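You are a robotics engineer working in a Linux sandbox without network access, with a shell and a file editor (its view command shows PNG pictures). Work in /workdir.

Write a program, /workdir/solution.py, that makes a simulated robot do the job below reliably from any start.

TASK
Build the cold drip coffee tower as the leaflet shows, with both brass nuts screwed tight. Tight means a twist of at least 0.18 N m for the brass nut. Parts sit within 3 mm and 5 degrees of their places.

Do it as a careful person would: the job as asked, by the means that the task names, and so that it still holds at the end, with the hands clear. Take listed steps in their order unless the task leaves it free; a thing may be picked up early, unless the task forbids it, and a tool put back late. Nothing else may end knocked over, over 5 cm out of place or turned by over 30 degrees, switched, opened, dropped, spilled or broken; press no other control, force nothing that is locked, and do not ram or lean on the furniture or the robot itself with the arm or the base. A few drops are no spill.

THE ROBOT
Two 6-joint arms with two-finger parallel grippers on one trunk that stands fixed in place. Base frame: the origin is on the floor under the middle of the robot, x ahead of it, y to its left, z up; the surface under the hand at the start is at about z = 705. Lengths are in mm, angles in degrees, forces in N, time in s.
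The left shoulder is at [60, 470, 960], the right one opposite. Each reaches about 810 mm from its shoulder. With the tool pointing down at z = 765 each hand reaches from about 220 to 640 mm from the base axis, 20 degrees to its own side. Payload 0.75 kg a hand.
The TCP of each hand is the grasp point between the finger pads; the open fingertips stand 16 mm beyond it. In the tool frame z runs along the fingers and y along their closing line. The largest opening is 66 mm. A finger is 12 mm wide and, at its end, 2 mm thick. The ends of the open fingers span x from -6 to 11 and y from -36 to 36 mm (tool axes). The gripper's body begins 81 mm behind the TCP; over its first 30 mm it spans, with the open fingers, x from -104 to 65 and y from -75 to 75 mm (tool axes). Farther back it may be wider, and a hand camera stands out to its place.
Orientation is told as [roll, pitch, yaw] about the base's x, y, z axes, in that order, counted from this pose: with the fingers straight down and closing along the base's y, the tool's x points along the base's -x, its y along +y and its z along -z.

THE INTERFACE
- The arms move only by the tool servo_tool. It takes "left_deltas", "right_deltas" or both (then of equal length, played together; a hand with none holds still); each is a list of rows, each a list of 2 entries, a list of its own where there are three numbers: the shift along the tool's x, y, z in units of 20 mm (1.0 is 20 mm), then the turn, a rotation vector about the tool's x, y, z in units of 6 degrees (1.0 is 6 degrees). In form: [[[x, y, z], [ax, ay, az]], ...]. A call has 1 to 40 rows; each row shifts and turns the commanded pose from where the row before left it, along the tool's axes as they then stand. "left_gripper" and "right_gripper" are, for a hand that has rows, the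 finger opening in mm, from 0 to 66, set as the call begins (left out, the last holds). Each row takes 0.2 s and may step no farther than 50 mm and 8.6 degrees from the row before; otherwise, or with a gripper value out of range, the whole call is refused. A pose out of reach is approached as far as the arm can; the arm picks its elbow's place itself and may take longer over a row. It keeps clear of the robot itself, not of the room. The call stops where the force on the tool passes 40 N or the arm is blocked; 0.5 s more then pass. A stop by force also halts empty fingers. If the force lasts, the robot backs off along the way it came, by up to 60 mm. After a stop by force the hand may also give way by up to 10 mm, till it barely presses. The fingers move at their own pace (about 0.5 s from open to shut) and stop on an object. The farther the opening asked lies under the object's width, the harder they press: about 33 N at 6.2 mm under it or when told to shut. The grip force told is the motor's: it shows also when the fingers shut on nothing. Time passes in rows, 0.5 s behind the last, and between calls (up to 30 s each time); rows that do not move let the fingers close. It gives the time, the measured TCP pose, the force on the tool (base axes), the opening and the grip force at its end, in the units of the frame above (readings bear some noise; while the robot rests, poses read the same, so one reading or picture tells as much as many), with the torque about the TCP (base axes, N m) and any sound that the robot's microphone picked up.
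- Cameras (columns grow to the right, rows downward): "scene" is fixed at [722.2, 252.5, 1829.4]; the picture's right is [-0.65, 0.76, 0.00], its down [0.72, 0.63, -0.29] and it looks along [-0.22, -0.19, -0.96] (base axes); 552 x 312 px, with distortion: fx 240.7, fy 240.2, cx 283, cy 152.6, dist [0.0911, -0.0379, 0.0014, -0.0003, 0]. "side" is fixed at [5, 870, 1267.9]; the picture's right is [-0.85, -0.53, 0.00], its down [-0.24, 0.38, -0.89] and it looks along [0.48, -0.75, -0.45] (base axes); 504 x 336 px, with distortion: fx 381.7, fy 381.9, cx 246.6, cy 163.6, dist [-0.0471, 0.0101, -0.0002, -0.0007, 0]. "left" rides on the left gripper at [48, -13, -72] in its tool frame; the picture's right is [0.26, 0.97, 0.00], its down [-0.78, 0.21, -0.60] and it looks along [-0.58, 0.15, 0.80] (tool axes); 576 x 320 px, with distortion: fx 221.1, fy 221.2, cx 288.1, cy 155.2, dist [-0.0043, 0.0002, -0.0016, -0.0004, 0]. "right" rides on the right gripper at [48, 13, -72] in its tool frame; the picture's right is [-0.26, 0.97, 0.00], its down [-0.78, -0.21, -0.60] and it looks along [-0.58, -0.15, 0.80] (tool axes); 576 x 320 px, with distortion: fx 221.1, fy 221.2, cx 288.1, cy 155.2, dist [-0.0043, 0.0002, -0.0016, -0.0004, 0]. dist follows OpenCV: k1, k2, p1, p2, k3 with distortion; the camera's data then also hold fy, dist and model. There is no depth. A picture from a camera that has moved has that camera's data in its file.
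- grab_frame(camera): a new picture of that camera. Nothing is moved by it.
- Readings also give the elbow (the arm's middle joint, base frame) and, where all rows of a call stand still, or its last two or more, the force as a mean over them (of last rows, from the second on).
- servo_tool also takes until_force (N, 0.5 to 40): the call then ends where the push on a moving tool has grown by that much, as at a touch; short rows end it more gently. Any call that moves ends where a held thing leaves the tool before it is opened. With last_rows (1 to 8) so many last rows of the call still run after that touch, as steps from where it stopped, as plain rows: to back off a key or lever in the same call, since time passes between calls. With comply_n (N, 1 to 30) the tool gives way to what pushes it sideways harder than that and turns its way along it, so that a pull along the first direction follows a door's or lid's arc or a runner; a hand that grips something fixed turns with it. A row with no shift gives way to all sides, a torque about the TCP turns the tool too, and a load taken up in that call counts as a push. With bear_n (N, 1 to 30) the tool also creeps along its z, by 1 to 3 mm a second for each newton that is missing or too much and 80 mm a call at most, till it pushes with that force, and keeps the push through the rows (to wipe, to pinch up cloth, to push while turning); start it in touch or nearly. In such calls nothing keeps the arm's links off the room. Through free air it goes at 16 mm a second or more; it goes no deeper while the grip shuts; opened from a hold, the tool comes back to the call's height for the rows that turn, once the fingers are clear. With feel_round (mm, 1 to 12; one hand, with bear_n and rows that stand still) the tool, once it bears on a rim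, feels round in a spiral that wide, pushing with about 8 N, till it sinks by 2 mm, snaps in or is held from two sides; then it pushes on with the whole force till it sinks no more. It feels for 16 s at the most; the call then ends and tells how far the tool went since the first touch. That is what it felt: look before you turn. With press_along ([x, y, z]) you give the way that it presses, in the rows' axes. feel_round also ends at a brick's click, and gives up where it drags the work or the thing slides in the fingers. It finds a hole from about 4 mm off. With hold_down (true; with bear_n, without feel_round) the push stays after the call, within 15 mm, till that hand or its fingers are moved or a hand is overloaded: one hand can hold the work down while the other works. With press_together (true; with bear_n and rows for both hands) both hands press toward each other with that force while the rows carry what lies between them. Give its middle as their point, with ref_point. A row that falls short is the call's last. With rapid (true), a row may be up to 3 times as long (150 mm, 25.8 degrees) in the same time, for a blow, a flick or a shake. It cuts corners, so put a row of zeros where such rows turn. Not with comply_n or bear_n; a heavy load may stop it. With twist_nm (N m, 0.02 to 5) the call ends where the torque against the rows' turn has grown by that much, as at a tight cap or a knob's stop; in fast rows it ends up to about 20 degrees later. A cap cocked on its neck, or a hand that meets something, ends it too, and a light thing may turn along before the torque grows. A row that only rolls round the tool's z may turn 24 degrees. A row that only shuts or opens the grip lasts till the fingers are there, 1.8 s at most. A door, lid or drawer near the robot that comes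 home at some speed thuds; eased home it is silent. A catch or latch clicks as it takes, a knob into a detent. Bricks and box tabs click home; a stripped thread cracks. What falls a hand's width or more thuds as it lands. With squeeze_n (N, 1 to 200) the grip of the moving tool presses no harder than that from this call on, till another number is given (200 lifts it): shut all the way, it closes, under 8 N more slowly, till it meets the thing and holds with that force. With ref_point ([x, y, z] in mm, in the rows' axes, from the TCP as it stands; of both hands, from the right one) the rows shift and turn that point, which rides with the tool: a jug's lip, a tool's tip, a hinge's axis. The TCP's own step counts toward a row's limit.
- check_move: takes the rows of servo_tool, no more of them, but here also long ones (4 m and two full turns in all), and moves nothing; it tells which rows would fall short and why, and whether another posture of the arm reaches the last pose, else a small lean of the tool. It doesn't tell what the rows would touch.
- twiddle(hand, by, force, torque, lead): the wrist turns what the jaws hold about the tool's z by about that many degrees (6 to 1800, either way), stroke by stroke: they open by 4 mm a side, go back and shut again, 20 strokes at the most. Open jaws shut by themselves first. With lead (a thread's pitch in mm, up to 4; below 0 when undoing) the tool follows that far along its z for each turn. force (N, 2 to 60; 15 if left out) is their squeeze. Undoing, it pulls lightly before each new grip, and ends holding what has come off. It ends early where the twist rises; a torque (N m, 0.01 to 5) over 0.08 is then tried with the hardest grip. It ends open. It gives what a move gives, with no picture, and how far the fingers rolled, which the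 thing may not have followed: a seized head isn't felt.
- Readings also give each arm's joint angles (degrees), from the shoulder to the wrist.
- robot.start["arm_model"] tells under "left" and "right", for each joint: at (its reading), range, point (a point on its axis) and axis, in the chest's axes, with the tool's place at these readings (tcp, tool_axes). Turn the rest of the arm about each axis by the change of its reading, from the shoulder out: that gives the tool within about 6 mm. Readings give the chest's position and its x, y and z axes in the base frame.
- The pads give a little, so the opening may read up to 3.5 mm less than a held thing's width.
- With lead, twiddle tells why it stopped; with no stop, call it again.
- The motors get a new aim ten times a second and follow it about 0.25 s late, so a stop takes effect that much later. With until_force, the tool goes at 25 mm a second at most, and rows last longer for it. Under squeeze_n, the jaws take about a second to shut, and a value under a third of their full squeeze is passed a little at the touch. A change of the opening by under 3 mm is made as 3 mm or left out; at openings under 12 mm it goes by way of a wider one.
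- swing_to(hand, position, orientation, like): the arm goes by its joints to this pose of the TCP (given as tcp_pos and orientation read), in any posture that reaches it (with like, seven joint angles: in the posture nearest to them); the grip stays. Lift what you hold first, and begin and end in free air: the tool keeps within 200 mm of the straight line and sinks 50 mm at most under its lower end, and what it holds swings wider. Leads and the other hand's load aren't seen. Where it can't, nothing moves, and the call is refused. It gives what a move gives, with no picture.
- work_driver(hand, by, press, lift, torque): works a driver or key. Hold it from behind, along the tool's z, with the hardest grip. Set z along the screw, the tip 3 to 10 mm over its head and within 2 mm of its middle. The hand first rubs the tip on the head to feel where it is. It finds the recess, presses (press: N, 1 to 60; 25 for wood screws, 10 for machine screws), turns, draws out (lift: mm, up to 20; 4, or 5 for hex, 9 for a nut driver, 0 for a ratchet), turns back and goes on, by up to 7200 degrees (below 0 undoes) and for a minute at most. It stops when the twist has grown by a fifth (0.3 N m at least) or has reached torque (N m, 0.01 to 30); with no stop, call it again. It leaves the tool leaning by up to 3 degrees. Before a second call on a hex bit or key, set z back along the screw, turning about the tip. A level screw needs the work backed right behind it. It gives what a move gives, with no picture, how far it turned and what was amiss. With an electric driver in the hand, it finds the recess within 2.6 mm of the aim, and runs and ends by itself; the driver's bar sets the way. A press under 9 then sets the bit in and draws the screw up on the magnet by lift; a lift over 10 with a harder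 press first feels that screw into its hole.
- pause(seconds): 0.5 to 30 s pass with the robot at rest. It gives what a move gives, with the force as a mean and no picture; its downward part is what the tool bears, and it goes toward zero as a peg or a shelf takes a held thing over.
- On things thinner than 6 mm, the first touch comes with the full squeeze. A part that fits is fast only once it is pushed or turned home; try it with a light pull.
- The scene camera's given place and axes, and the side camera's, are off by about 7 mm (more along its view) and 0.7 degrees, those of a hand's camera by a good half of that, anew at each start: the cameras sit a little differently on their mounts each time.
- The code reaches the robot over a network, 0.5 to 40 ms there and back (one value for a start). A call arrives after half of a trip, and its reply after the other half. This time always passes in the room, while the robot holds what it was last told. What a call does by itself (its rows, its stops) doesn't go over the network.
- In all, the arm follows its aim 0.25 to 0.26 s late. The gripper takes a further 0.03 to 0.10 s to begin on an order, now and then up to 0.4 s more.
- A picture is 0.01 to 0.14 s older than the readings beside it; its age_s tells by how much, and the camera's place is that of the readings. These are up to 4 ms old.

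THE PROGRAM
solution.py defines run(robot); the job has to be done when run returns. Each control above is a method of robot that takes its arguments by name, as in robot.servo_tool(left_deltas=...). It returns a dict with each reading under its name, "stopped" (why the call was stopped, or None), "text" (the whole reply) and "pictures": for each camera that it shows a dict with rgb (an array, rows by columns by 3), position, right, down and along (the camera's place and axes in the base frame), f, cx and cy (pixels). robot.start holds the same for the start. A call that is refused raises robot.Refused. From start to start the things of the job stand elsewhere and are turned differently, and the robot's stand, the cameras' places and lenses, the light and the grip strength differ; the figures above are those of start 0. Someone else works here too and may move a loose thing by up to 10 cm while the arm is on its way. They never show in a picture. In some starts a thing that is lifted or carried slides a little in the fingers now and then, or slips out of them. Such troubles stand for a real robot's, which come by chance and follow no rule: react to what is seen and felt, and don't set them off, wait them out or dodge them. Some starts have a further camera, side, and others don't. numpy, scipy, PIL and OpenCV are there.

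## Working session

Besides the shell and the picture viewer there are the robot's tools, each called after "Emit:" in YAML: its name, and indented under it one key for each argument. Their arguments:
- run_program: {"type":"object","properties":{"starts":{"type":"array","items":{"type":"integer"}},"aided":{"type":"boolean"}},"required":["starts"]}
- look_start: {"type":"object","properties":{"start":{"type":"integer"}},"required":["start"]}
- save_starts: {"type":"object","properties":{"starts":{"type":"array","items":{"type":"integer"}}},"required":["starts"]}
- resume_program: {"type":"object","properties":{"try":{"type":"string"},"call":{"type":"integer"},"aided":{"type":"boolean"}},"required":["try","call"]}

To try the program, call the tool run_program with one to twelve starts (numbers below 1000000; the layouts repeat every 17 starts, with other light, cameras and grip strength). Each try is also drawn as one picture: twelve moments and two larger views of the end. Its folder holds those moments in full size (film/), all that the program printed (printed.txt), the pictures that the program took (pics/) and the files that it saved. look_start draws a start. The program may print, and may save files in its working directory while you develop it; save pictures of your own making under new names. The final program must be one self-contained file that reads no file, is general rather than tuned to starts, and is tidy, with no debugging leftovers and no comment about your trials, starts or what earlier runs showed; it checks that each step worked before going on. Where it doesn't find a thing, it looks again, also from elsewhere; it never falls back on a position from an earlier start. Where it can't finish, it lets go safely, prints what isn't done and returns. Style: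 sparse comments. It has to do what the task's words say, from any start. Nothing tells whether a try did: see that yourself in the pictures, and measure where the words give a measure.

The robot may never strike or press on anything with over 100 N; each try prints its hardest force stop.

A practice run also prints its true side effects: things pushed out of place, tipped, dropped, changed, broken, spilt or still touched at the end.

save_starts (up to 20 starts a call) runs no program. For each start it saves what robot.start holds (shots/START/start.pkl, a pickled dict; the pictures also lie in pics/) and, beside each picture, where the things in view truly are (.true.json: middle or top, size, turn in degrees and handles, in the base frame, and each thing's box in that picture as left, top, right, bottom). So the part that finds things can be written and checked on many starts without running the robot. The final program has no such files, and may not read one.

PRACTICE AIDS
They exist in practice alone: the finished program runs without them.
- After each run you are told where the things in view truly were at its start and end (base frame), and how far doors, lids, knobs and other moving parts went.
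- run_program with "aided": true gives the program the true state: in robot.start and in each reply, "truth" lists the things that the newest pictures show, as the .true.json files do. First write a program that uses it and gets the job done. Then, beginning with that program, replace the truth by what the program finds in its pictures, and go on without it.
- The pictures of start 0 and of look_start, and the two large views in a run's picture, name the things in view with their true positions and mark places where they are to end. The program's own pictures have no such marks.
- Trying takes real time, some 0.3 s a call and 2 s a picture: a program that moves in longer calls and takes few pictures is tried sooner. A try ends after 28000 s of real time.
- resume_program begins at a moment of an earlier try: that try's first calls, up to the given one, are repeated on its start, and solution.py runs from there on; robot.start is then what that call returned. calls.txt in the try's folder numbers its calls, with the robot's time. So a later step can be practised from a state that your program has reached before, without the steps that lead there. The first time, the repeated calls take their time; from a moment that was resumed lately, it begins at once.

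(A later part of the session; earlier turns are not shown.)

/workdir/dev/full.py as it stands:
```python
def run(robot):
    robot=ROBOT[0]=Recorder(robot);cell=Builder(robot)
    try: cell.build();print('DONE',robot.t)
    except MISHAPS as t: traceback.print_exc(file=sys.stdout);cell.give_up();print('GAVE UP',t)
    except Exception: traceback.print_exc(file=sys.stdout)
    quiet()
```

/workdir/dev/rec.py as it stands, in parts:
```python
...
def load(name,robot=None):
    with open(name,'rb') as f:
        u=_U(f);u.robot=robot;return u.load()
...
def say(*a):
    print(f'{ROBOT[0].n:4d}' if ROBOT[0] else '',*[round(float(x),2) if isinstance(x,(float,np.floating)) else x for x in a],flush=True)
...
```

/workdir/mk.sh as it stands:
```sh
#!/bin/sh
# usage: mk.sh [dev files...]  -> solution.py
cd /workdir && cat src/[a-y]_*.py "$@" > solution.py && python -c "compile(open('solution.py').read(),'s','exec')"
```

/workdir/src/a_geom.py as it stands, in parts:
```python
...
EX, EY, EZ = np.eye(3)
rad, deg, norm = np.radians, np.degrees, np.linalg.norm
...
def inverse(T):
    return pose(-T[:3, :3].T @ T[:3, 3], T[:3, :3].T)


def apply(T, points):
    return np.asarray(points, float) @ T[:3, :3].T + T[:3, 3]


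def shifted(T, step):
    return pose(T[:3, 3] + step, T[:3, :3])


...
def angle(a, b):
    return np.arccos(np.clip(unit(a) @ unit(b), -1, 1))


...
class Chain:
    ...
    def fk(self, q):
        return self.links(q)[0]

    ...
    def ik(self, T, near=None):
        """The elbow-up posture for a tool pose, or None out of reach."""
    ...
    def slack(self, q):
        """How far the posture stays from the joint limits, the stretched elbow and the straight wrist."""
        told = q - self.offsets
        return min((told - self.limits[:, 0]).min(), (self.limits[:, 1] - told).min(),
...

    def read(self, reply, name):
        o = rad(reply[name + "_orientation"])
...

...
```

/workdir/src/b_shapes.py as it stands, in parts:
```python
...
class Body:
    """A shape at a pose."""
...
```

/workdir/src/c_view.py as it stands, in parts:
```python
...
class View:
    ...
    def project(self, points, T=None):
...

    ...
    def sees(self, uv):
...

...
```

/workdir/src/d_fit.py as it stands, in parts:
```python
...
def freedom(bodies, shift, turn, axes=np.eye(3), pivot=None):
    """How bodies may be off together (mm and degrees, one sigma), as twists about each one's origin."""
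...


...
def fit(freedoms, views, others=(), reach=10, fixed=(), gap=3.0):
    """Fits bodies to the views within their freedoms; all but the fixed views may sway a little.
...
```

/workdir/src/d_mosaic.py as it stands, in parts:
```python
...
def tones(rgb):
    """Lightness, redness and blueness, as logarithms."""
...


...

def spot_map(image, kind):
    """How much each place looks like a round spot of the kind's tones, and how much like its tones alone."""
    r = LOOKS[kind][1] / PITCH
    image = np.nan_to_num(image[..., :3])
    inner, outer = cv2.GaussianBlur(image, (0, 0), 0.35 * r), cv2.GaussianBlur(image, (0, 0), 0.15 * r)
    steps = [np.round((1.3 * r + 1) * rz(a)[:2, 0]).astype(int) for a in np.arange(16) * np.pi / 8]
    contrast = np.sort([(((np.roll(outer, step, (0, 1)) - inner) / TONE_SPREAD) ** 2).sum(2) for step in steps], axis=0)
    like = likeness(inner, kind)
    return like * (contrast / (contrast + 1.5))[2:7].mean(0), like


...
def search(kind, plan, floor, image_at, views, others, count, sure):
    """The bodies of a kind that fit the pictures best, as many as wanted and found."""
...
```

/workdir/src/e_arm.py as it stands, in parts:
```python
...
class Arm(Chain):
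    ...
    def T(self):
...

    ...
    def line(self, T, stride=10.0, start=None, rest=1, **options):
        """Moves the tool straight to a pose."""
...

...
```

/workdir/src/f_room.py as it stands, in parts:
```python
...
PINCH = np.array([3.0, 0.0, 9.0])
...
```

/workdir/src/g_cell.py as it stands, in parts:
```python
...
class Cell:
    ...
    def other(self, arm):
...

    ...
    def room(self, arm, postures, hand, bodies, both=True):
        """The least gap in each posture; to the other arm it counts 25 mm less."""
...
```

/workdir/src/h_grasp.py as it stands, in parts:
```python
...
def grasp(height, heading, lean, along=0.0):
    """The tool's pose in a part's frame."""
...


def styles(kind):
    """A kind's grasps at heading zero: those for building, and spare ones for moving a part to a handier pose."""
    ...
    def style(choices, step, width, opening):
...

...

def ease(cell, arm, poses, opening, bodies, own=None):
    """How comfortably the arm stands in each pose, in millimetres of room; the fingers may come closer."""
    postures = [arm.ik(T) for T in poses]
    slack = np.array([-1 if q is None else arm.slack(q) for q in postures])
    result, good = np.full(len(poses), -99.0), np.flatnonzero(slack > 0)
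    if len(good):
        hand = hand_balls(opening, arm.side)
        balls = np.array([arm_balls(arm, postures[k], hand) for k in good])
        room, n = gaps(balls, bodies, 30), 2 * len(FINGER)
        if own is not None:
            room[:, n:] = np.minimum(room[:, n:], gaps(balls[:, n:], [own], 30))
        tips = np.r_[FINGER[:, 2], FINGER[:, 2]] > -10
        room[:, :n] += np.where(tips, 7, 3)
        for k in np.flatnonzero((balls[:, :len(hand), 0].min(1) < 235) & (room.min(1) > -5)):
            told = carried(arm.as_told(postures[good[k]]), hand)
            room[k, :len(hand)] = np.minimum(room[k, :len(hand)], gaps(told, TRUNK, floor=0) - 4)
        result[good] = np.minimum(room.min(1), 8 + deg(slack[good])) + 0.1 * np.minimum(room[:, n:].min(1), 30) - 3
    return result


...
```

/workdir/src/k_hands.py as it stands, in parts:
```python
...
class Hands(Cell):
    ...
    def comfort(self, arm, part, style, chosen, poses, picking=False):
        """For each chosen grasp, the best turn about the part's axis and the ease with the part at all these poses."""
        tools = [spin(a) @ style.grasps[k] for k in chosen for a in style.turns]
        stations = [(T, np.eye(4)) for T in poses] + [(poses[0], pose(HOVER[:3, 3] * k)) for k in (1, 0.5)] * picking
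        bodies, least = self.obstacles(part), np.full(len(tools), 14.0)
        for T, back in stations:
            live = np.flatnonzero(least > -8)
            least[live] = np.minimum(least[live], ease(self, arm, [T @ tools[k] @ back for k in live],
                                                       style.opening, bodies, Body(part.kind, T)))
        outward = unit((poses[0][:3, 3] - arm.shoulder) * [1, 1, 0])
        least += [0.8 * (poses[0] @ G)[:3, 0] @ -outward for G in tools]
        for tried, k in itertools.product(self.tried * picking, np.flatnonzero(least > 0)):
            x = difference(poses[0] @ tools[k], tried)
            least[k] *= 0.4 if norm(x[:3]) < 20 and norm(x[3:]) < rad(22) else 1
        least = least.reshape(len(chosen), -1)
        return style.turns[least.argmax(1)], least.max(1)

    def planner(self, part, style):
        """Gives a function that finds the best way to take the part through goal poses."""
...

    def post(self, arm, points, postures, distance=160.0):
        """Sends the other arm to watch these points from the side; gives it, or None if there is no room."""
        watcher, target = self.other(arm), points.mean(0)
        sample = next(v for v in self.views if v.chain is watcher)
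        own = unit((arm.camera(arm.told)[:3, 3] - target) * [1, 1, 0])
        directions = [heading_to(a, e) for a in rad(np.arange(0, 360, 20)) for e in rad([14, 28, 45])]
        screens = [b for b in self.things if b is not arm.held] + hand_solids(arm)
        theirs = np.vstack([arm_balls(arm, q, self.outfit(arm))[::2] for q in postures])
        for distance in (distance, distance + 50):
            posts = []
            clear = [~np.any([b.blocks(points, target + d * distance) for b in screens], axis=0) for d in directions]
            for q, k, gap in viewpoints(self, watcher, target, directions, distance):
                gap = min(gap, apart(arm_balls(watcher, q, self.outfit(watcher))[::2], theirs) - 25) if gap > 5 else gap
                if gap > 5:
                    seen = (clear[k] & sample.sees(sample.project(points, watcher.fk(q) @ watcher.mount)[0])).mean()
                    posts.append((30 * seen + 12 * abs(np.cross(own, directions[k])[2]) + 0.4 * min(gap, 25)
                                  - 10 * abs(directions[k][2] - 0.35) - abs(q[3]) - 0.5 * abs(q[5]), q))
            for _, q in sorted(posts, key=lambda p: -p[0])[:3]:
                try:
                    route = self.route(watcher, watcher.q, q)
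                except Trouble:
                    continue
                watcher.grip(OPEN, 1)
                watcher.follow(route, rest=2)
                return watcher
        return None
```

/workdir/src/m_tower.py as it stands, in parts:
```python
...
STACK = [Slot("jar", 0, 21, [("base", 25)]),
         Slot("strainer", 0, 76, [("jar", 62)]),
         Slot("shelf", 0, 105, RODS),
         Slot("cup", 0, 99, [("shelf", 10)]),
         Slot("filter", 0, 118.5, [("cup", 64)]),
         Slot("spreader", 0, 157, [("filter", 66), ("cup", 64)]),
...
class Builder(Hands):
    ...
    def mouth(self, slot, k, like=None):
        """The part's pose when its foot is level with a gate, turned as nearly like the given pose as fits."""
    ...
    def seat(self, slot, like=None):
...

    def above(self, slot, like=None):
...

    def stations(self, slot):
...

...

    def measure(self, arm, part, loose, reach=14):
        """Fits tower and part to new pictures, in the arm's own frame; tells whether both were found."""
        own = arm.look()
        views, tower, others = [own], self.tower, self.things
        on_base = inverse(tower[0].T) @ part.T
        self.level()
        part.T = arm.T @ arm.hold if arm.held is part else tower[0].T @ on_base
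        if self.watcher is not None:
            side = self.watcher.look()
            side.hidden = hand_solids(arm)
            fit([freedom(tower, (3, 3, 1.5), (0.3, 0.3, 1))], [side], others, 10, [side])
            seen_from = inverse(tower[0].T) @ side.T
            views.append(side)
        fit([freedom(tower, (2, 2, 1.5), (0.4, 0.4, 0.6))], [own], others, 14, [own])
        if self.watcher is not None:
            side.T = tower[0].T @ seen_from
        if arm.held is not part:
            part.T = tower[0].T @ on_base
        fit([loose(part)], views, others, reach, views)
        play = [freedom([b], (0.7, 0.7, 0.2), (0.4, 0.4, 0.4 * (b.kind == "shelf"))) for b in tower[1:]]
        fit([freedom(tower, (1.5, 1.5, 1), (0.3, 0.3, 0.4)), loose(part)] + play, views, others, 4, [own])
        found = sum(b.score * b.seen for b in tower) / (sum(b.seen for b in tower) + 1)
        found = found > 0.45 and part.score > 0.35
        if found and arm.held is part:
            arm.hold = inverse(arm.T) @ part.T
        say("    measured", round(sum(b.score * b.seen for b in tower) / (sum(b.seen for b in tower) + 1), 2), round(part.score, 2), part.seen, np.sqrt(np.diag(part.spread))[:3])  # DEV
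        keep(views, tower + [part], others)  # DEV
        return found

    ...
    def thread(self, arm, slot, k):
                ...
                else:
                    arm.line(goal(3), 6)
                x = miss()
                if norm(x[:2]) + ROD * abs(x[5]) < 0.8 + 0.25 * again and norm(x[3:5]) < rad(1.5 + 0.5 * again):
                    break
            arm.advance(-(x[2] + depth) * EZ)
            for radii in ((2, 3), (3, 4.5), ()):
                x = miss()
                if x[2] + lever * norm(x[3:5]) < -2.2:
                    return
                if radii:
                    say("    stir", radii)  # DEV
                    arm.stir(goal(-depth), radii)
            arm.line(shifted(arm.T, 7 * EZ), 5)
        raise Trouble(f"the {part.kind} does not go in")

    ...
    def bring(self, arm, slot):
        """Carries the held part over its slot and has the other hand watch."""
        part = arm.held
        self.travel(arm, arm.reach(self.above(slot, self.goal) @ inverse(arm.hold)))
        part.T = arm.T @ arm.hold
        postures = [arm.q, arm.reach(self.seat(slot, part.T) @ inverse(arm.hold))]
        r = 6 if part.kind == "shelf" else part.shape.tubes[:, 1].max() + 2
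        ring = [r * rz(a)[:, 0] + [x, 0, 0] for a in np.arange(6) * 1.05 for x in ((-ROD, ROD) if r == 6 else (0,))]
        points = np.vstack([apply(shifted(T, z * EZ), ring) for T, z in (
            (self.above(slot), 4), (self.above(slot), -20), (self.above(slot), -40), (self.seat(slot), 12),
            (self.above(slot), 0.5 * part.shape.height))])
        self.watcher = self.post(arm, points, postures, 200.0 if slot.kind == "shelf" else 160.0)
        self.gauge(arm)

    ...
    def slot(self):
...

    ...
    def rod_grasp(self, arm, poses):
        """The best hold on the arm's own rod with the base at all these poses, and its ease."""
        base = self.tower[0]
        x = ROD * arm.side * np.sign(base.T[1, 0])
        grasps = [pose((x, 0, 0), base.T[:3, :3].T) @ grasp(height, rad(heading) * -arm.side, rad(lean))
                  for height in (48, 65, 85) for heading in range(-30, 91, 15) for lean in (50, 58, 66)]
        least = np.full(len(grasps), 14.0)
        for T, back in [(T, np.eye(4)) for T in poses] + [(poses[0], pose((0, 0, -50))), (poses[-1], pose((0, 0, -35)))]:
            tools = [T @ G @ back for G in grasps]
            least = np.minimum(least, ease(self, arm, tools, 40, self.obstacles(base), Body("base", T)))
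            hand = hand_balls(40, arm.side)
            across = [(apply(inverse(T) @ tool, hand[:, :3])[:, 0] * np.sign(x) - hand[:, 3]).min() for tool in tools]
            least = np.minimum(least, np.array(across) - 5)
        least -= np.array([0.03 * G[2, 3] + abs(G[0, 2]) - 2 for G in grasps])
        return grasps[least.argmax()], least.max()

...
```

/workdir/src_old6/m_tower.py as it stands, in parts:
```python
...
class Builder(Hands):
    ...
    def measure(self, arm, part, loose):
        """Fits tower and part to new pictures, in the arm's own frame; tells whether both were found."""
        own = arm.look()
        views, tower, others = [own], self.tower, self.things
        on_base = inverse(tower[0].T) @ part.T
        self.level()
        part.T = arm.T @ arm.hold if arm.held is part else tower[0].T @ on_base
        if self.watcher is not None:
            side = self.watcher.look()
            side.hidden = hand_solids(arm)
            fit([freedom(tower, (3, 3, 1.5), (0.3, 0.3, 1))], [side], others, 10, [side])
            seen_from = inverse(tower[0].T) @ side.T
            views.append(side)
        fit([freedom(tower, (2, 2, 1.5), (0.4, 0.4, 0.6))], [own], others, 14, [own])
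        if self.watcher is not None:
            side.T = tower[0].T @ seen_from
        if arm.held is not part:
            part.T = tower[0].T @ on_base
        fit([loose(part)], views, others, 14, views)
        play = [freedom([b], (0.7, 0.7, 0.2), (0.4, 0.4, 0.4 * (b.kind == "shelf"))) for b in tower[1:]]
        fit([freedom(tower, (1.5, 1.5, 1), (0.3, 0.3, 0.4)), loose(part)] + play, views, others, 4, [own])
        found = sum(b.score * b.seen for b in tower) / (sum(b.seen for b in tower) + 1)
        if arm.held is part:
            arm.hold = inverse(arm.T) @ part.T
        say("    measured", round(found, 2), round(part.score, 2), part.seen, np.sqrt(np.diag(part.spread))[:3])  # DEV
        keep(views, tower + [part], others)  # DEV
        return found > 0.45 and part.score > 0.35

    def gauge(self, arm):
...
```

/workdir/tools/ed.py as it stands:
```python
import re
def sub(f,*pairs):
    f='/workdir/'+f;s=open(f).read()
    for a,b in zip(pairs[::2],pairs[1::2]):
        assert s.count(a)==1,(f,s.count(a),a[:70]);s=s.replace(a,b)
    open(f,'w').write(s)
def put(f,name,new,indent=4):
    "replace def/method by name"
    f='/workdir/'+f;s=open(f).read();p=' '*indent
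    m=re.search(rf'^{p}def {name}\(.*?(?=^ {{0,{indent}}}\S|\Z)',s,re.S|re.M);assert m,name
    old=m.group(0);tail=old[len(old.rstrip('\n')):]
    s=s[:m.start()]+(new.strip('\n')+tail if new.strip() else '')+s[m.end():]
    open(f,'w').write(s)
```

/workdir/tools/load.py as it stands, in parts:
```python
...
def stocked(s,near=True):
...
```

```bash
cd /workdir && cat > tools/tslide2.py <<'EOF'
exec(open('/workdir/tools/load.py').read())
import re
def gauges(pat):
    for d in sorted(glob.glob(f'/workdir/runs/{pat}*')):
        ns=[]
        for l in open(d+'/printed.txt'):
            m=re.match(r'\s*(\d+)\s+off (gate|seat)',l)
            if m and int(m[1]) not in ns: ns.append(int(m[1]))
        for n in ns: yield d,n
def not_brass(part, view):
    uv = view.project(apply(part.T, np.outer(np.arange(40, 83, 2), EZ)))[0]
    u, v = uv[view.sees(uv)].round().astype(int).T
    return (tones(cv2.GaussianBlur(view.smooth, (0, 0), 4)[v, u])[:, 2] - view.chain.wood[2] > -0.25).sum()
for pat in sys.argv[1:]:
  for d,n in gauges(pat):
    _,V,B,O=load(f'{d}/kept{n:04d}.pkl');v=V[0];tool=v.T@inverse(v.chain.mount);part=B[-1];start=part.T;out=[]
    if part.kind!='sleeve': continue
    for slide in (0,8,16,24):
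        part.T=shifted(start,-slide*EZ)
        fit([freedom([part],(2.5,1.2,2.5),(1.5,4,1.2),tool[:3,:3],apply(tool,PINCH))],V,B[:-1]+O,14,V)
        out.append((part.seen*(part.score-.4),not_brass(part,v),(part.T-start)[2,3]))
    m=[o[0]-4*o[1]-10*(k>0) for k,o in enumerate(out)]
    if np.argmax(m) or out[0][1]: print(d[-11:],n,np.argmax(m),*['| %.0f nb %d dz %.1f'%o for o in out],flush=True)
EOF
python tools/tslide2.py 032 031
```

```text
032_start42 462 0 | 59 nb 1 dz -0.0 | 33 nb 0 dz -10.0 | 30 nb 0 dz -13.8 | 30 nb 0 dz -23.1
032_start49 332 3 | 50 nb 13 dz 2.8 | 33 nb 8 dz -6.8 | 41 nb 2 dz -18.3 | 55 nb 1 dz -21.6
032_start49 336 3 | 46 nb 13 dz 0.0 | 39 nb 12 dz -3.2 | 30 nb 5 dz -14.4 | 49 nb 0 dz -24.3
032_start49 340 3 | 47 nb 14 dz 0.0 | 33 nb 11 dz -5.1 | 29 nb 5 dz -15.5 | 57 nb 0 dz -25.4
032_start49 345 3 | 44 nb 15 dz 0.0 | 35 nb 14 dz -3.2 | 23 nb 7 dz -16.4 | 64 nb 1 dz -26.6
032_start49 348 3 | 42 nb 15 dz 0.0 | 40 nb 13 dz -3.2 | 41 nb 6 dz -15.5 | 66 nb 1 dz -26.6
032_start49 366 1 | 8 nb 0 dz -0.0 | 18 nb 0 dz -12.7 | 16 nb 0 dz -13.0 | 6 nb 0 dz -24.7
032_start49 393 2 | 10 nb 6 dz 0.2 | 22 nb 0 dz -11.8 | 25 nb 0 dz -11.7 | 0 nb 0 dz -21.9
032_start49 399 1 | 9 nb 4 dz -0.0 | 26 nb 0 dz -8.3 | 5 nb 0 dz -14.2 | 4 nb 0 dz -23.3
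032_start49 402 1 | 26 nb 4 dz 0.0 | 34 nb 0 dz -6.8 | 13 nb 0 dz -17.8 | 12 nb 0 dz -23.0
032_start49 407 1 | 8 nb 4 dz -0.1 | 24 nb 0 dz -8.4 | 1 nb 0 dz -18.8 | 1 nb 0 dz -24.1
032_start49 410 2 | 11 nb 5 dz 0.0 | 16 nb 0 dz -10.0 | 16 nb 0 dz -11.0 | -1 nb 0 dz -25.0
032_start49 436 0 | 13 nb 1 dz -1.7 | 7 nb 0 dz -3.6 | 11 nb 0 dz -15.1 | 5 nb 0 dz -20.6
032_start49 439 0 | 15 nb 1 dz 0.0 | 7 nb 0 dz -8.0 | 6 nb 0 dz -15.7 | 0 nb 0 dz -21.8
032_start49 444 0 | 11 nb 1 dz -0.1 | 8 nb 0 dz -5.7 | 11 nb 0 dz -17.0 | 5 nb 0 dz -21.8
032_start49 447 0 | 11 nb 1 dz -0.0 | 4 nb 0 dz -5.6 | -3 nb 0 dz -17.3 | -13 nb 0 dz -25.6
032_start49 505 0 | 77 nb 4 dz -0.3 | 51 nb 4 dz -9.7 | 47 nb 4 dz -16.2 | 43 nb 5 dz -22.9
032_start49 508 0 | 75 nb 6 dz -0.2 | 51 nb 5 dz -8.9 | 45 nb 5 dz -16.8 | 37 nb 6 dz -24.2
032_start49 511 0 | 75 nb 3 dz -0.1 | 54 nb 4 dz -5.3 | 44 nb 3 dz -15.7 | 39 nb 3 dz -24.2
031_start31 377 0 | 47 nb 1 dz 0.0 | 38 nb 0 dz -3.1 | 17 nb 0 dz -14.5 | 18 nb 0 dz -25.4
031_start31 383 0 | 48 nb 1 dz 0.0 | 28 nb 0 dz -8.4 | 27 nb 0 dz -14.9 | 23 nb 0 dz -23.5
031_start31 387 0 | 47 nb 1 dz 0.0 | 40 nb 0 dz -3.5 | 23 nb 0 dz -12.3 | 19 nb 0 dz -25.5
031_start31 390 0 | 43 nb 1 dz 0.1 | 38 nb 0 dz -4.0 | 25 nb 0 dz -14.0 | 17 nb 0 dz -25.4
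```

```bash
cd /workdir && cat > tools/gates.py <<'EOF'
import re,glob,sys,numpy as np,collections
R=collections.defaultdict(list)
for d in sorted(glob.glob('/workdir/runs/03[12]_*')):
    kind=None;last=None
    for l in open(d+'/printed.txt'):
        m=re.search(r'(\w+) plan',l)
        if m: kind=m[1]
        m=re.search(r'off gate \[(.*?)\]',l)
        if m: last=np.array(m[1].split(),float)
        if 'off seat' in l and last is not None:
            R[kind].append(np.hypot(*last[:2]));last=None
for k,v in R.items(): print(k,np.round(sorted(v)[::-1][:8],1),len(v))
EOF
python tools/gates.py; grep -n "shelf plan" -A45 runs/032_start42/printed.txt | cut -c1-200 | sed -n 1,90p
```

```text
jar [1.4 1.4 1.3 1.2 1.2 1.2 1.1 1.1] 16
strainer [1.1 1.  0.7 0.7 0.6 0.6 0.6 0.5] 15
shelf [2.3 1.9 1.4 1.3 1.3 0.9 0.9 0.9] 28
cup [1.3 1.1 1.1 0.9 0.9 0.9 0.7 0.7] 16
filter [1.3 1.1 1.1 0.9 0.9 0.7 0.7 0.7] 16
spreader [1.7 1.3 1.2 1.1 1.  0.8 0.7 0.7] 16
sleeve [6.5 4.5 3.  2.4 1.4 1.2 1.1 1. ] 29
nut [6.3 1.3 1.1 0.9 0.9 0.8 0.8 0.8] 26
tank [2.1 2.  1.9 1.9 1.6 1.  0.7 0.7] 13
valve [2.  1.6 1.2 0.9 0.7 0.7 0.5 0.4] 13
lid [3.6 2.2 1.9 1.8 1.4 1.4 1.1 1. ] 17
55: 154   shelf plan 9.45 right [ 471.54 -260.36  717.79] 0.0 [22.2   0.   18.23] 5.0
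56- 160     refit shelf [ 0.66 -0.44  0.46] 0.75 247
57- 162     at grasp [ 1.01  0.06 -1.09] 0.0
58- 163     opening 53.3
59- 169     measured 0.69 0.68 661 [0.05 0.07 0.13]
60-!! TROUBLE call 169 t 360: a pose is out of the right arm's reach @ install > lay > thread > sink > reach
61- 180   resight 0.73 [ 0.47  0.77 -0.31] -0.59 [np.float64(0.68), np.float64(0.72), np.float64(0.84)]
62-!! TROUBLE call 180 t 393: a pose is out of the right arm's reach @ install > lay > bring > reach
63- 194   resight 0.74 [-0.22 -0.33 -0.04] 0.24 [np.float64(0.69), np.float64(0.76), np.float64(0.83)]
64-!! TROUBLE call 194 t 428: a pose is out of the right arm's reach @ install > lay > bring > reach
65- 207   resight 0.75 [-0.26 -0.47 -0.1 ] -0.19 [np.float64(0.71), np.float64(0.7), np.float64(0.83)]
66- 223   found [('shelf', array([ 473., -326.,  717.]), 0, np.float64(1.58))]
67- 232   found [('shelf', array([ 473., -326.,  717.]), 0, np.float64(1.74))]
68- 232     placed [ 125.32 -329.89  -98.02] [ 0.    0.   -0.55]
69: 232   shelf plan 14.24 right [ 473.45 -325.66  716.98] 0.0 [-81.9    0.    18.29] 30.0
70- 236     refit shelf [ 0.19 -0.44  0.51] 0.6 200
71- 238     at grasp [-1.46 -0.41 -0.4 ] 0.48
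72- 239     opening 53.3
73-  STOP 240 stopped in row 5 (right hand): the held thing left the tool; the commanded pose is now the measured one | st position: [-0.1, -0.0, 960.0] chest axes: [[1.0, 0.0, 0.0], [0.0, 1.0, 0.0], 
74-!! TROUBLE call 241 t 526: the right arm was stopped: stopped in row 5 (right hand): the held thing left the tool; the commanded pose is now the measured one @ install > lay > fetch > pick > line >
75- 244   lost from the hand shelf 0.0 [ 475.6  -323.73  755.07]
76- 255   found [('shelf', array([ 475., -325.,  717.]), 0, np.float64(1.67))]
77- 264   found [('shelf', array([ 475., -325.,  717.]), 0, np.float64(1.81))]
78- 264     placed [ 126.67 -328.86  -97.89] [-0.    0.   -1.18]
79: 264   shelf plan 12.55 right [ 474.8  -324.63  717.11] 0.0 [-77.3    0.    18.09] 35.0
80- 269     refit shelf [-0.25 -0.86  0.76] 0.71 179
81- 271     at grasp [-0.76  0.36 -0.1 ] 0.6
82- 272     opening 53.3
83- 278     measured 0.64 0.69 409 [0.14 0.36 0.13]
84- 279       sink [-1.98  0.55 -0.25]
85- 280       sink [-2.29  1.05  0.67]
86- 281       sink [ 1.32  0.18 -1.13]
87- 282       sink [-0.48  0.06 -0.23]
88- 284     measured 0.62 0.78 403 [0.15 0.35 0.14]
89- 284     off gate [-0.33  0.33  4.88] [-0.03  0.09 -0.01]
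90- 287     measured 0.67 0.77 375 [0.15 0.38 0.14]
91- 287     off gate [-0.39  0.4  -7.35] [0.16 0.34 0.33]
92- 287     off seat [ -0.37   0.37 110.65] [0.16 0.34 0.33]
93- 290     measured 0.74 0.77 205 [0.15 0.42 0.15]
94- 290     off seat [ 0.47 -0.21  2.27] [-1.33  0.92  0.71]
95- 293     measured 0.77 0.77 202 [0.14 0.42 0.15]
96- 293     off seat [0.55 0.47 1.4 ] [-1.19  0.81  0.45]
97- 297     measured 0.76 0.75 224 [0.2  0.28 0.29]
98- 297     placed [ 0.41 -0.17 -0.22] [ 0.26 -0.08  0.6 ]
99-== checkpoint 3 call 300 t 650 cpu 133
100- 300   cup plan 14.27 left [296.24 550.79 731.44] 89.52 [-3.66  0.98 56.7 ] 42.0
101- 306     refit cup [ 0.49  0.89 -1.24] 0.74 200
102- 308     at grasp [-0.95  0.63  0.56] 0.0
103- 309     opening 53.3
104- 316     measured 0.68 0.66 396 [0.12 0.1  0.06]
105- 317       sink [-1.49 -2.65 -0.56]
106- 318       sink [-0.99  0.21  0.12]
107- 319       sink [-0.59 -0.19 -0.18]
108- 321     measured 0.69 0.68 374 [0.11 0.1  0.06]
109- 321     off gate [-0.04 -0.31  5.66] [-0.23 -0.05  0.  ]
110- 324     measured 0.69 0.71 346 [0.12 0.11 0.06]
111- 324     off gate [-0.21 -0.24 -6.75] [-0.06 -0.24  0.  ]
112- 324     off seat [-0.09 -0.15  9.37] [-0.06 -0.24  0.  ]
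113- 327     measured 0.7 0.72 387 [0.12 0.11 0.06]
114- 327     off seat [-0.    0.11  0.64] [-0.15 -0.27  0.  ]
115- 331     measured 0.71 0.65 414 [0.22 0.13 0.08]
116- 331     placed [-0.09  0.41  0.36] [ 0.52 -0.53 -0.  ]
117-== checkpoint 4 call 334 t 713 cpu 138
118- 334   filter plan 12.05 left [293.07 338.79 747.26] 0.0 [-0.7   2.61 61.09] 35.0
119- 338     refit filter [ 0.73 -0.12 -1.51] 0.74 145
120- 340     at grasp [ 0.38 -0.92  0.04] 0.0
121- 341     opening 6.9
122- 347     measured 0.68 0.71 268 [0.15 0.08 0.15]
123- 348       sink [-0.38  2.46 -3.55]
124- 349       sink [ 0.28 -1.19 -2.45]
--
202: 476   shelf plan 9.48 right [ 558.97 -250.86  716.67] 0.0 [ 3.  0. 18.] 0.0
203- 480     refit shelf [-0.39 -0.73  1.26] 0.81 246
204- 484     at grasp [0.47 0.4  1.01] 0.0
205- 485     opening 52.9
206- 491     measured 0.68 0.73 583 [0.05 0.1  0.12]
207- 492       sink [-0.43 -0.2  -1.29]
208- 494     measured 0.69 0.69 536 [0.05 0.1  0.12]
209- 494     off gate [-0.76  0.45  4.21] [ 0.02 -0.    0.44]
210- 495       sink [0.41 1.68 5.92]
211- 496       sink [ 0.14 -1.35 -2.39]
212- 497       sink [ 0.03 -0.14 -0.99]
213- 499     measured 0.69 0.69 544 [0.05 0.1  0.12]
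214- 499     off gate [ 0.17 -0.36  5.34] [-0.16  0.02  0.1 ]
215- 502     measured 0.69 0.7 480 [0.05 0.11 0.13]
216- 502     off gate [ 0.26  0.14 -8.21] [-0.46  0.05  0.01]
217- 502     off seat [ 0.36  0.08 15.78] [-0.46  0.05  0.01]
218- 505     measured 0.66 0.68 434 [0.06 0.12 0.14]
219- 505     off seat [-0.38  0.17  0.73] [0.41 0.06 0.39]
220- 509     measured 0.67 0.73 466 [0.06 0.13 0.17]
```

```bash
cd /workdir && ls runs/032_start42/ | head -60 | tr '\n' ' '; cat > /tmp/t.py <<'EOF'
exec(open('/workdir/tools/load.py').read())
c=load('/workdir/runs/032_start42/ck_trouble169.pkl')
arm=c.arms[1];slot=c.slot;part=arm.held
print('base',c.tower[0].T[:3,3],deg(np.arctan2(*c.tower[0].T[1::-1,0])))
print('q',deg(arm.q),'slack',deg(arm.slack(arm.q)),'bend',deg(arm.bend))
print('hold',inverse(arm.hold)[:3,3],inverse(arm.hold)[:3,2])
for T in (c.above(slot,part.T),c.mouth(slot,0,part.T),c.seat(slot,part.T)):
    t=T@inverse(arm.hold);w=t[:3,3]-arm.hand*t[:3,2]-arm.shoulder
    q=arm.ik(t);print(norm(w),arm.upper+arm.fore,None if q is None else deg(q))
for e in (14,20,25,30,35,40): print(e,np.sqrt(arm.upper**2+arm.fore**2+2*arm.upper*arm.fore*np.cos(rad(e))))
EOF
python /tmp/t.py
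```

```text
calls.txt ck_1.pkl ck_10.pkl ck_11.pkl ck_12.pkl ck_13.pkl ck_14.pkl ck_2.pkl ck_3.pkl ck_4.pkl ck_5.pkl ck_6.pkl ck_7.pkl ck_8.pkl ck_9.pkl ck_near.pkl ck_stock.pkl ck_trouble169.pkl ck_trouble180.pkl ck_trouble194.pkl ck_trouble241.pkl film film.png kept0063.pkl kept0078.pkl kept0086.pkl kept0099.pkl kept0105.pkl kept0111.pkl kept0114.pkl kept0117.pkl kept0120.pkl kept0124.pkl kept0131.pkl kept0140.pkl kept0144.pkl kept0147.pkl kept0151.pkl kept0160.pkl kept0169.pkl kept0180.pkl kept0194.pkl kept0207.pkl kept0232.pkl kept0236.pkl kept0264.pkl kept0269.pkl kept0278.pkl kept0284.pkl kept0287.pkl kept0290.pkl kept0293.pkl kept0297.pkl kept0306.pkl kept0316.pkl kept0321.pkl kept0324.pkl kept0327.pkl kept0331.pkl kept0338.pkl base [348.36   4.36 704.69] 90.1591234720761
q [ 58.98  48.42  32.07   2.25  95.58 -30.13] slack 6.846985489238569 bend 11.222750727437381
hold [24.23 -0.11 19.97] [-0.05 -0.   -1.  ]
618.1789203473763 605.8238790360845 None
611.0730728848151 605.8238790360845 None
586.5177290076067 605.8238790360845 [ 60.65  57.64  40.23  -1.92  84.44 -29.5 ]
14 601.3085762403726
20 596.6209053447238
25 591.4647697946792
30 585.1828613861627
35 577.7871418031456
40 569.2916938009533
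```

```bash
cd /workdir && cat > /tmp/e.py <<'EOF'
exec(open('tools/ed.py').read())
sub('src/h_grasp.py',
'''def ease(cell, arm, poses, opening, bodies, own=None):
    """How comfortably the arm stands in each pose, in millimetres of room; the fingers may come closer."""
''','''def ease(arm, poses, opening, bodies, own=None, reserve=False):
    """How comfortably the arm stands in each pose, in millimetres of room; the fingers may come closer."""
''',
'''        result[good] = np.minimum(room.min(1), 8 + deg(slack[good])) + 0.1 * np.minimum(room[:, n:].min(1), 30) - 3
''','''        joints = 8 + deg(slack[good])
        if reserve:
            joints = np.minimum(joints, [0.4 * deg(postures[k][2] - arm.bend) - 3 for k in good])
        result[good] = np.minimum(room.min(1), joints) + 0.1 * np.minimum(room[:, n:].min(1), 30) - 3
''')
sub('src/k_hands.py',
'''ease(self, arm, [T @ tools[k] @ back for k in live],
                                                       style.opening, bodies, Body(part.kind, T)))''',
'''ease(arm, [T @ tools[k] @ back for k in live], style.opening,
                                                       bodies, Body(part.kind, T), reserve=not picking))''',
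'''    def post(self, arm, points, postures, distance=160.0):
        """Sends the other arm to watch these points from the side; gives it, or None if there is no room."""
        watcher, target = self.other(arm), points.mean(0)
''','''    def post(self, arm, points, landmarks, postures, distance):
        """Sends the other arm to watch the points from the side, with landmarks in view; gives it, if there is room."""
        watcher, target = self.other(arm), points.mean(0)
''',
'''                    seen = (clear[k] & sample.sees(sample.project(points, watcher.fk(q) @ watcher.mount)[0])).mean()
                    posts.append((30 * seen + 12''','''                    camera = watcher.fk(q) @ watcher.mount
                    seen = (clear[k] & sample.sees(sample.project(points, camera)[0])).mean()
                    seen += 0.3 * sample.sees(sample.project(landmarks, camera)[0]).mean()
                    posts.append((30 * seen + 12''')
sub('src/m_tower.py',
'ease(self, arm, tools, 40,','ease(arm, tools, 40,',
'''        self.watcher = self.post(arm, points, postures, 200.0 if slot.kind == "shelf" else 160.0)
''','''        landmarks = np.vstack([apply(b.T, b.shape.fixed[::40, :3]) for b in self.tower[-4:]])
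        self.watcher = self.post(arm, points, landmarks, postures, 200.0 if slot.kind == "shelf" else 160.0)
''',
'''        if arm.held is not part:
            part.T = tower[0].T @ on_base
        fit([loose(part)], views, others, reach, views)
''','''        if arm.held is part:
            self.fit_held(arm, loose, views, reach)
        else:
            part.T = tower[0].T @ on_base
            fit([loose(part)], views, others, reach, views)
''',
'''    def measure(self, arm, part, loose, reach=14):
''','''    def fit_held(self, arm, loose, views, reach):
        """Fits the held part to the views, also as if it had slid down in the fingers."""
        part, start, trials = arm.held, arm.held.T, []
        for slide in np.arange(0, max(part.shape.height - inverse(arm.hold)[2, 3], 0) + 15, 8):
            part.T = shifted(start, -slide * EZ)
            fit([loose(part)], views, self.things, reach, views)
            doubt = 10 * (slide > 0) + (4 * not_brass(part, views[0]) if part.kind == "sleeve" else 0)
            trials.append((part.seen * (part.score - 0.4) - doubt, part.T))
        part.T = max(trials, key=lambda t: t[0])[1]
        say("    slid", (part.T - start)[:3, 3], [round(t[0]) for t in trials]) if part.T is not trials[0][1] else 0  # DEV

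    def measure(self, arm, part, loose, reach=14):
''',
'''                if x[2] + lever * norm(x[3:5]) < -2.2:
                    return
                if radii:
''','''                if x[2] + lever * norm(x[3:5]) < -2.2:
                    if norm(x[:2]) < 4 + 0.5 * attempt:
                        return
                    break
                if radii:
''',
'''            arm.line(shifted(arm.T, 7 * EZ), 5)
''','''            arm.line(shifted(arm.T, (7 + max(-x[2], 0)) * EZ), 5)
''')
sub('src/d_mosaic.py',
'''def spot_map(image, kind):''','''def not_brass(sleeve, view):
    """How many points along the upper half of a sleeve show another colour than brass."""
    uv = view.project(apply(sleeve.T, np.outer(np.arange(40, 83, 2), EZ)))[0]
    u, v = uv[view.sees(uv)].round().astype(int).T
    return (tones(cv2.GaussianBlur(view.smooth, (0, 0), 4)[v, u])[:, 2] - view.chain.wood[2] > -0.25).sum()


def spot_map(image, kind):''')
EOF
python /tmp/e.py && grep -n "ease(" src/*.py tools/*.py dev/*.py | head; ls tools ck | tr '\n' ' '
```

```text
src/h_grasp.py:39:def ease(arm, poses, opening, bodies, own=None, reserve=False):
src/k_hands.py:23:            least[live] = np.minimum(least[live], ease(arm, [T @ tools[k] @ back for k in live], style.opening,
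src/k_hands.py:102:            self.release(arm)
src/k_hands.py:105:    def release(self, arm):
src/k_hands.py:117:        self.release(arm)
src/m_tower.py:237:        self.release(arm)
src/m_tower.py:454:            least = np.minimum(least, ease(arm, tools, 40, self.obstacles(base), Body("base", T)))
dev/q4.py:14:        P=[b.T@grasp(h,*c) for c in C];e=np.minimum(ease(cell,a,P,op,cell.obstacles(b),b),ease(cell,a,[shifted(T,50*EZ) for T in P],op,cell.obstacles(b),b))
ck: M0.pkl M1.pkl M10.pkl M11.pkl M12.pkl M13.pkl M14.pkl M15.pkl M16.pkl M2.pkl M3.pkl M4.pkl M5.pkl M6.pkl M7.pkl M8.pkl M9.pkl cal0.pkl cal1.pkl cal10.pkl cal11.pkl cal12.pkl cal13.pkl cal14.pkl cal15.pkl cal16.pkl cal2.pkl cal3.pkl cal4.pkl cal5.pkl cal6.pkl cal7.pkl cal8.pkl cal9.pkl cell0.pkl found0.pkl found1.pkl found10.pkl found11.pkl found12.pkl found13.pkl found14.pkl found15.pkl found16.pkl found2.pkl found3.pkl found4.pkl found5.pkl found6.pkl found7.pkl found8.pkl found9.pkl keepout.pkl meas0.pkl meas1.pkl meas10.pkl meas11.pkl meas12.pkl meas13.pkl meas14.pkl meas15.pkl meas16.pkl meas2.pkl meas3.pkl meas4.pkl meas5.pkl meas6.pkl meas7.pkl meas8.pkl meas9.pkl stock0.pkl stock1.pkl stock10.pkl stock11.pkl stock12.pkl stock13.pkl stock14.pkl stock15.pkl stock2.pkl stock3.pkl stock4.pkl stock5.pkl stock6.pkl stock7.pkl stock8.pkl stock9.pkl true0.pkl true1.pkl true10.pkl true11.pkl true12.pkl true13.pkl true14.pkl true15.pkl true16.pkl true2.pkl true3.pkl true4.pkl true5.pkl true6.pkl true7.pkl true8.pkl true9.pkl  tools: an1.py an2.py an3.py an4.py ba.py cam.py ed.py gates.py holds.py kin.py lay.py load.py meas.py mkcal.py mkcell.py mktrue.py mont.py nut.py seat.py sum.sh tba.py tdrop.py tfind.py tplan.py tr.py tri_finger.py tslide.py tslide2.py up.py 
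```

```bash
cd /workdir && cat tools/tplan.py; cat > tools/tplan2.py <<'EOF'
exec(open('/workdir/tools/load.py').read())
for s in map(int,sys.argv[1:]):
    c=stocked(s);out=[]
    for slot in STACK:
        goals=c.stations(slot)
        loose=[b for b in c.things if b.kind==slot.kind and b not in c.tower]
        p=max((c.planner(b,styles(b.kind)[0])(goals) for b in loose),key=lambda p:p.merit)
        if p.arm:
            el=min(deg(q[2]-p.arm.bend) if (q:=p.arm.ik(shifted(p.goal,(g-goals[0])[:3,3])@p.grasp)) is not None else -1 for g in goals)
            out.append(f'{slot.kind[:3]} {p.arm.name[0]} {p.merit:.0f} l{deg(angle(p.grasp[:3,2],-EZ)):.0f} e{el:.0f}')
        else: out.append(slot.kind[:3]+' none')
        p.part.T=c.seat(slot);c.tower.append(p.part);c.slots.append(slot)
    print(s,' | '.join(out),flush=True)
EOF
(python tools/tplan2.py 0 1 2 3 4 5 6 7 8 > /tmp/a.txt &  python tools/tplan2.py 9 10 11 12 13 14 15 16 > /tmp/b.txt; wait); cat /tmp/a.txt /tmp/b.txt
```

```text
exec(open('tools/load.py').read())
for s in map(int,sys.argv[1:]):
    c=stocked(s);t0=time.time();o=f'{s}:'
    for slot in STACK:
        goals=c.stations(slot);loose=[b for b in c.things if b.kind==slot.kind and b not in c.tower]
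        p=max((c.planner(b,styles(b.kind)[0])(goals) for b in loose),key=lambda p:p.merit)
        o+=f' {slot.kind[:3]} {p.merit:.0f}'+(f'{p.arm.name[0]}{deg(angle(p.grasp[:3,2],-EZ)):.0f}' if p.arm else '')
        if p.merit<1:
            d=c.rearrangement(p.part,goals);o+=f' [detour {d and (round(d.merit),d.arm.name,d.goal[:3,3],d.goal[:3,2],d.grasp[:3,2])}]'
        p.part.T=c.seat(slot);c.tower.append(p.part);c.slots.append(slot)
    print(o,f'{time.time()-t0:.0f}s',flush=True)
0 jar l 14 l35 e64 | str l 12 l35 e64 | she r 9 l5 e36 | cup l 14 l35 e61 | fil l 12 l35 e56 | spr l 14 l28 e53 | sle r 14 l42 e63 | sle r 14 l42 e95 | she r 7 l5 e41 | nut r 13 l20 e37 | nut r 10 l28 e90 | tan l 15 l35 e71 | val r 13 l35 e62 | lid r 13 l28 e63
1 jar l 14 l35 e62 | str l 12 l35 e62 | she r 14 l20 e48 | cup l 14 l35 e59 | fil l 12 l35 e54 | spr l 14 l28 e51 | sle r 14 l42 e66 | sle r 14 l42 e96 | she r 14 l10 e66 | nut r 13 l20 e42 | nut r 13 l20 e84 | tan l 15 l35 e70 | val r 13 l35 e65 | lid r 13 l28 e66
2 jar l 14 l35 e63 | str l 12 l35 e62 | she r 9 l5 e32 | cup l 14 l35 e59 | fil l 12 l35 e54 | spr l 14 l28 e51 | sle r 14 l42 e61 | sle r 14 l42 e93 | she r 7 l10 e45 | nut r 12 l28 e50 | nut r 6 l35 e95 | tan l 15 l35 e70 | val r 13 l35 e60 | lid r 13 l28 e62
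3 jar l 14 l35 e63 | str l 12 l35 e63 | she r 11 l5 e35 | cup l 14 l35 e60 | fil l 12 l35 e55 | spr l 13 l50 e76 | sle r 15 l42 e65 | sle r 14 l42 e95 | she r 11 l5 e44 | nut r 12 l20 e41 | nut r 11 l20 e83 | tan l 15 l35 e72 | val r 13 l35 e64 | lid r 13 l35 e74
4 jar l 14 l35 e69 | str l 12 l35 e69 | she r 10 l10 e35 | cup l 14 l35 e66 | fil l 12 l35 e61 | spr l 13 l60 e86 | sle r 14 l42 e61 | sle r 14 l42 e92 | she r 10 l10 e44 | nut r 13 l28 e48 | nut r 11 l20 e79 | tan l 15 l35 e76 | val r 13 l35 e59 | lid r 13 l35 e69
5 jar l 14 l35 e63 | str l 12 l35 e63 | she r 14 l30 e89 | cup l 14 l35 e59 | fil l 12 l35 e54 | spr l 14 l28 e52 | sle r 14 l42 e65 | sle r 14 l42 e96 | she r 10 l5 e45 | nut r 12 l20 e42 | nut r 12 l20 e84 | tan l 15 l35 e71 | val r 13 l35 e64 | lid r 13 l28 e66
6 jar l 14 l35 e86 | str l 12 l35 e86 | she r 14 l35 e75 | cup l 14 l60 e102 | fil l 12 l35 e79 | spr l 14 l28 e77 | sle r 12 l42 e37 | sle r 15 l42 e81 | she r 10 l20 e33 | nut r 12 l42 e45 | nut r 9 l28 e74 | tan l 15 l35 e89 | val l 13 l35 e74 | lid r 13 l28 e39
7 jar l 14 l35 e65 | str l 12 l35 e65 | she r 10 l5 e33 | cup l 14 l35 e62 | fil l 12 l35 e57 | spr l 14 l35 e59 | sle r 14 l42 e64 | sle r 14 l42 e95 | she r 10 l5 e42 | nut r 13 l20 e39 | nut r 10 l28 e91 | tan l 15 l35 e73 | val r 13 l35 e63 | lid r 13 l28 e65
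8 jar l 14 l35 e71 | str l 12 l35 e70 | she r 9 l10 e34 | cup l 14 l50 e84 | fil l 12 l35 e63 | spr l 14 l28 e60 | sle r 14 l42 e61 | sle r 14 l42 e92 | she r 10 l10 e43 | nut r 13 l28 e47 | nut r 13 l20 e79 | tan l 15 l35 e77 | val r 13 l35 e59 | lid r 12 l50 e84
9 jar l 14 l35 e54 | str l 12 l35 e53 | she r 9 l15 e28 | cup l 14 l35 e50 | fil l 12 l35 e44 | spr l 14 l20 e48 | sle r 15 l42 e56 | sle r 14 l42 e85 | she none | nut r 14 l28 e41 | nut r 14 l20 e73 | tan l 14 l60 e83 | val r 13 l35 e53 | lid r 13 l28 e54
10 jar l 14 l35 e70 | str l 12 l35 e69 | she r 9 l35 e82 | cup l 14 l60 e88 | fil l 12 l35 e62 | spr l 14 l28 e59 | sle r 15 l42 e55 | sle r 14 l42 e88 | she r 10 l10 e34 | nut r 13 l28 e39 | nut r 5 l10 e63 | tan l 15 l35 e75 | val r 13 l35 e53 | lid r 13 l28 e54
11 jar l 14 l35 e72 | str l 12 l35 e72 | she r 14 l30 e85 | cup l 14 l35 e69 | fil l 12 l35 e64 | spr l 14 l28 e62 | sle r 15 l42 e60 | sle r 15 l42 e92 | she r 8 l10 e43 | nut r 12 l28 e47 | nut r 14 l0 e55 | tan l 15 l35 e78 | val r 13 l35 e58 | lid r 13 l28 e60
12 jar l 14 l35 e86 | str l 12 l35 e85 | she r 14 l30 e74 | cup l 14 l35 e82 | fil l 12 l35 e78 | spr l 14 l28 e76 | sle r 14 l42 e40 | sle r 14 l42 e82 | she r 10 l20 e36 | nut r 12 l42 e48 | nut r 12 l20 e66 | tan l 15 l35 e88 | val l 13 l28 e65 | lid r 13 l35 e53
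13 jar l 14 l35 e66 | str l 12 l35 e66 | she r 10 l10 e39 | cup l 14 l35 e62 | fil l 12 l35 e58 | spr l 14 l35 e59 | sle r 15 l42 e62 | sle r 14 l42 e94 | she r 10 l10 e47 | nut r 12 l20 e36 | nut r 11 l50 e105 | tan l 15 l35 e74 | val r 13 l35 e61 | lid r 13 l42 e79
14 jar r 14 l35 e94 | str l 12 l42 e36 | she r 10 l5 e63 | cup l 14 l50 e55 | fil l 12 l35 e36 | spr l 13 l28 e48 | sle r 14 l42 e80 | sle r 14 l42 e106 | she r 11 l0 e63 | nut r 12 l20 e67 | nut r 4 l35 e45 | tan l 15 l35 e50 | val r 13 l35 e80 | lid r 13 l28 e82
15 jar l 14 l35 e63 | str l 12 l35 e62 | she r 10 l5 e36 | cup l 14 l35 e59 | fil l 12 l35 e54 | spr l 14 l28 e52 | sle r 14 l42 e65 | sle r 14 l42 e96 | she r 11 l5 e45 | nut r 13 l20 e42 | nut r 13 l20 e84 | tan l 15 l35 e71 | val r 13 l35 e64 | lid r 13 l28 e66
16 jar l 14 l35 e66 | str l 12 l35 e65 | she r 14 l25 e48 | cup l 14 l35 e62 | fil l 12 l35 e57 | spr l 11 l28 e55 | sle r 14 l42 e63 | sle r 14 l42 e95 | she r 10 l5 e41 | nut r 13 l20 e38 | nut r 11 l20 e82 | tan l 15 l35 e73 | val r 13 l35 e62 | lid r 13 l28 e64
```

```bash
cd /workdir && python tools/tplan.py 9; grep -n "detour" -B1 runs/03[12]*/printed.txt | cut -c1-220 | head -20
```

```text
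9: jar 14l35 str 12l35 she 9r15 cup 14l35 fil 12l35 spr 14l20 sle 15r42 sle 14r42 she -99 [detour (8, 'right', array([ 608.99, -397.7 ,  714.  ]), array([0., 0., 1.]), array([-0.  , -0.5 , -0.87]))] nut 14r28 nut 14r20 tan 14l60 val 13r35 lid 13r28 6s
runs/031_start22/printed.txt-41- 145   strainer plan -99 None [446.05 488.83 712.7 ] 179.43 None None
runs/031_start22/printed.txt:42: 145   detour (np.float64(7.526228783264692), 'left', array([380.15, 238.32, 740.91]), array([0.69, 0.69, 0.21]), np.float64(135.0))
--
runs/031_start22/printed.txt-174- 484   spreader plan -99 None [664.96 275.01 740.82] 171.97 None None
runs/031_start22/printed.txt:175: 484   detour (np.float64(10.235725548441533), 'left', array([426.41, 320.42, 739.16]), array([0.69, 0.69, 0.21]), np.float64(125.00000000000001))
--
runs/031_start22/printed.txt-183- 561   spreader plan 1.76 left [678.26 306.07 728.14] 40.26 [-1.34  0.36 25.38] 10.0
runs/031_start22/printed.txt:184: 561   detour (np.float64(1.764813109005309), 'left', array([431.59, 325.61, 714.  ]), array([0., 0., 1.]), np.float64(9.999999999999975))
--
runs/031_start26/printed.txt-173- 345   shelf plan -99 None [ 718.45 -377.65  717.67] 10.92 None None
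runs/031_start26/printed.txt:174: 345   detour (np.float64(5.077938380410475), 'right', array([ 609.79, -397.19,  714.  ]), array([0., 0., 1.]), np.float64(29.999999999999993))
--
runs/031_start28/printed.txt-149- 443   spreader plan 0.09 left [668.47 363.9  727.1 ] 15.23 [ 1.9   3.28 24.7 ] 42.0
runs/031_start28/printed.txt:150: 443   detour (np.float64(0.5824216090838894), 'left', array([455.38, 401.79, 714.  ]), array([0., 0., 1.]), np.float64(45.0))
--
runs/031_start28/printed.txt-158- 526   spreader plan -99 None [669.72 367.3  717.95] 19.22 None None
runs/031_start28/printed.txt:159: 526   detour (np.float64(0.07592439837172105), 'left', array([448.04, 401.79, 739.16]), array([0.98, 0.  , 0.21]), np.float64(65.00000000000001))
--
runs/031_start28/printed.txt-167- 609   spreader plan 1.44 left [670.04 366.84 721.15] 26.91 [-6.86 -3.96 21.23] 75.0
runs/031_start28/printed.txt:168: 609   detour (np.float64(1.4413006296210396), 'left', array([448.04, 401.79, 739.16]), array([0.98, 0.  , 0.21]), np.float64(75.0))
```

```bash
cd /workdir; ./mk.sh dev/rec.py dev/full.py && df -h . | tail -1
```

```text
/dev/vda        252G   12G   70G  15% /
```

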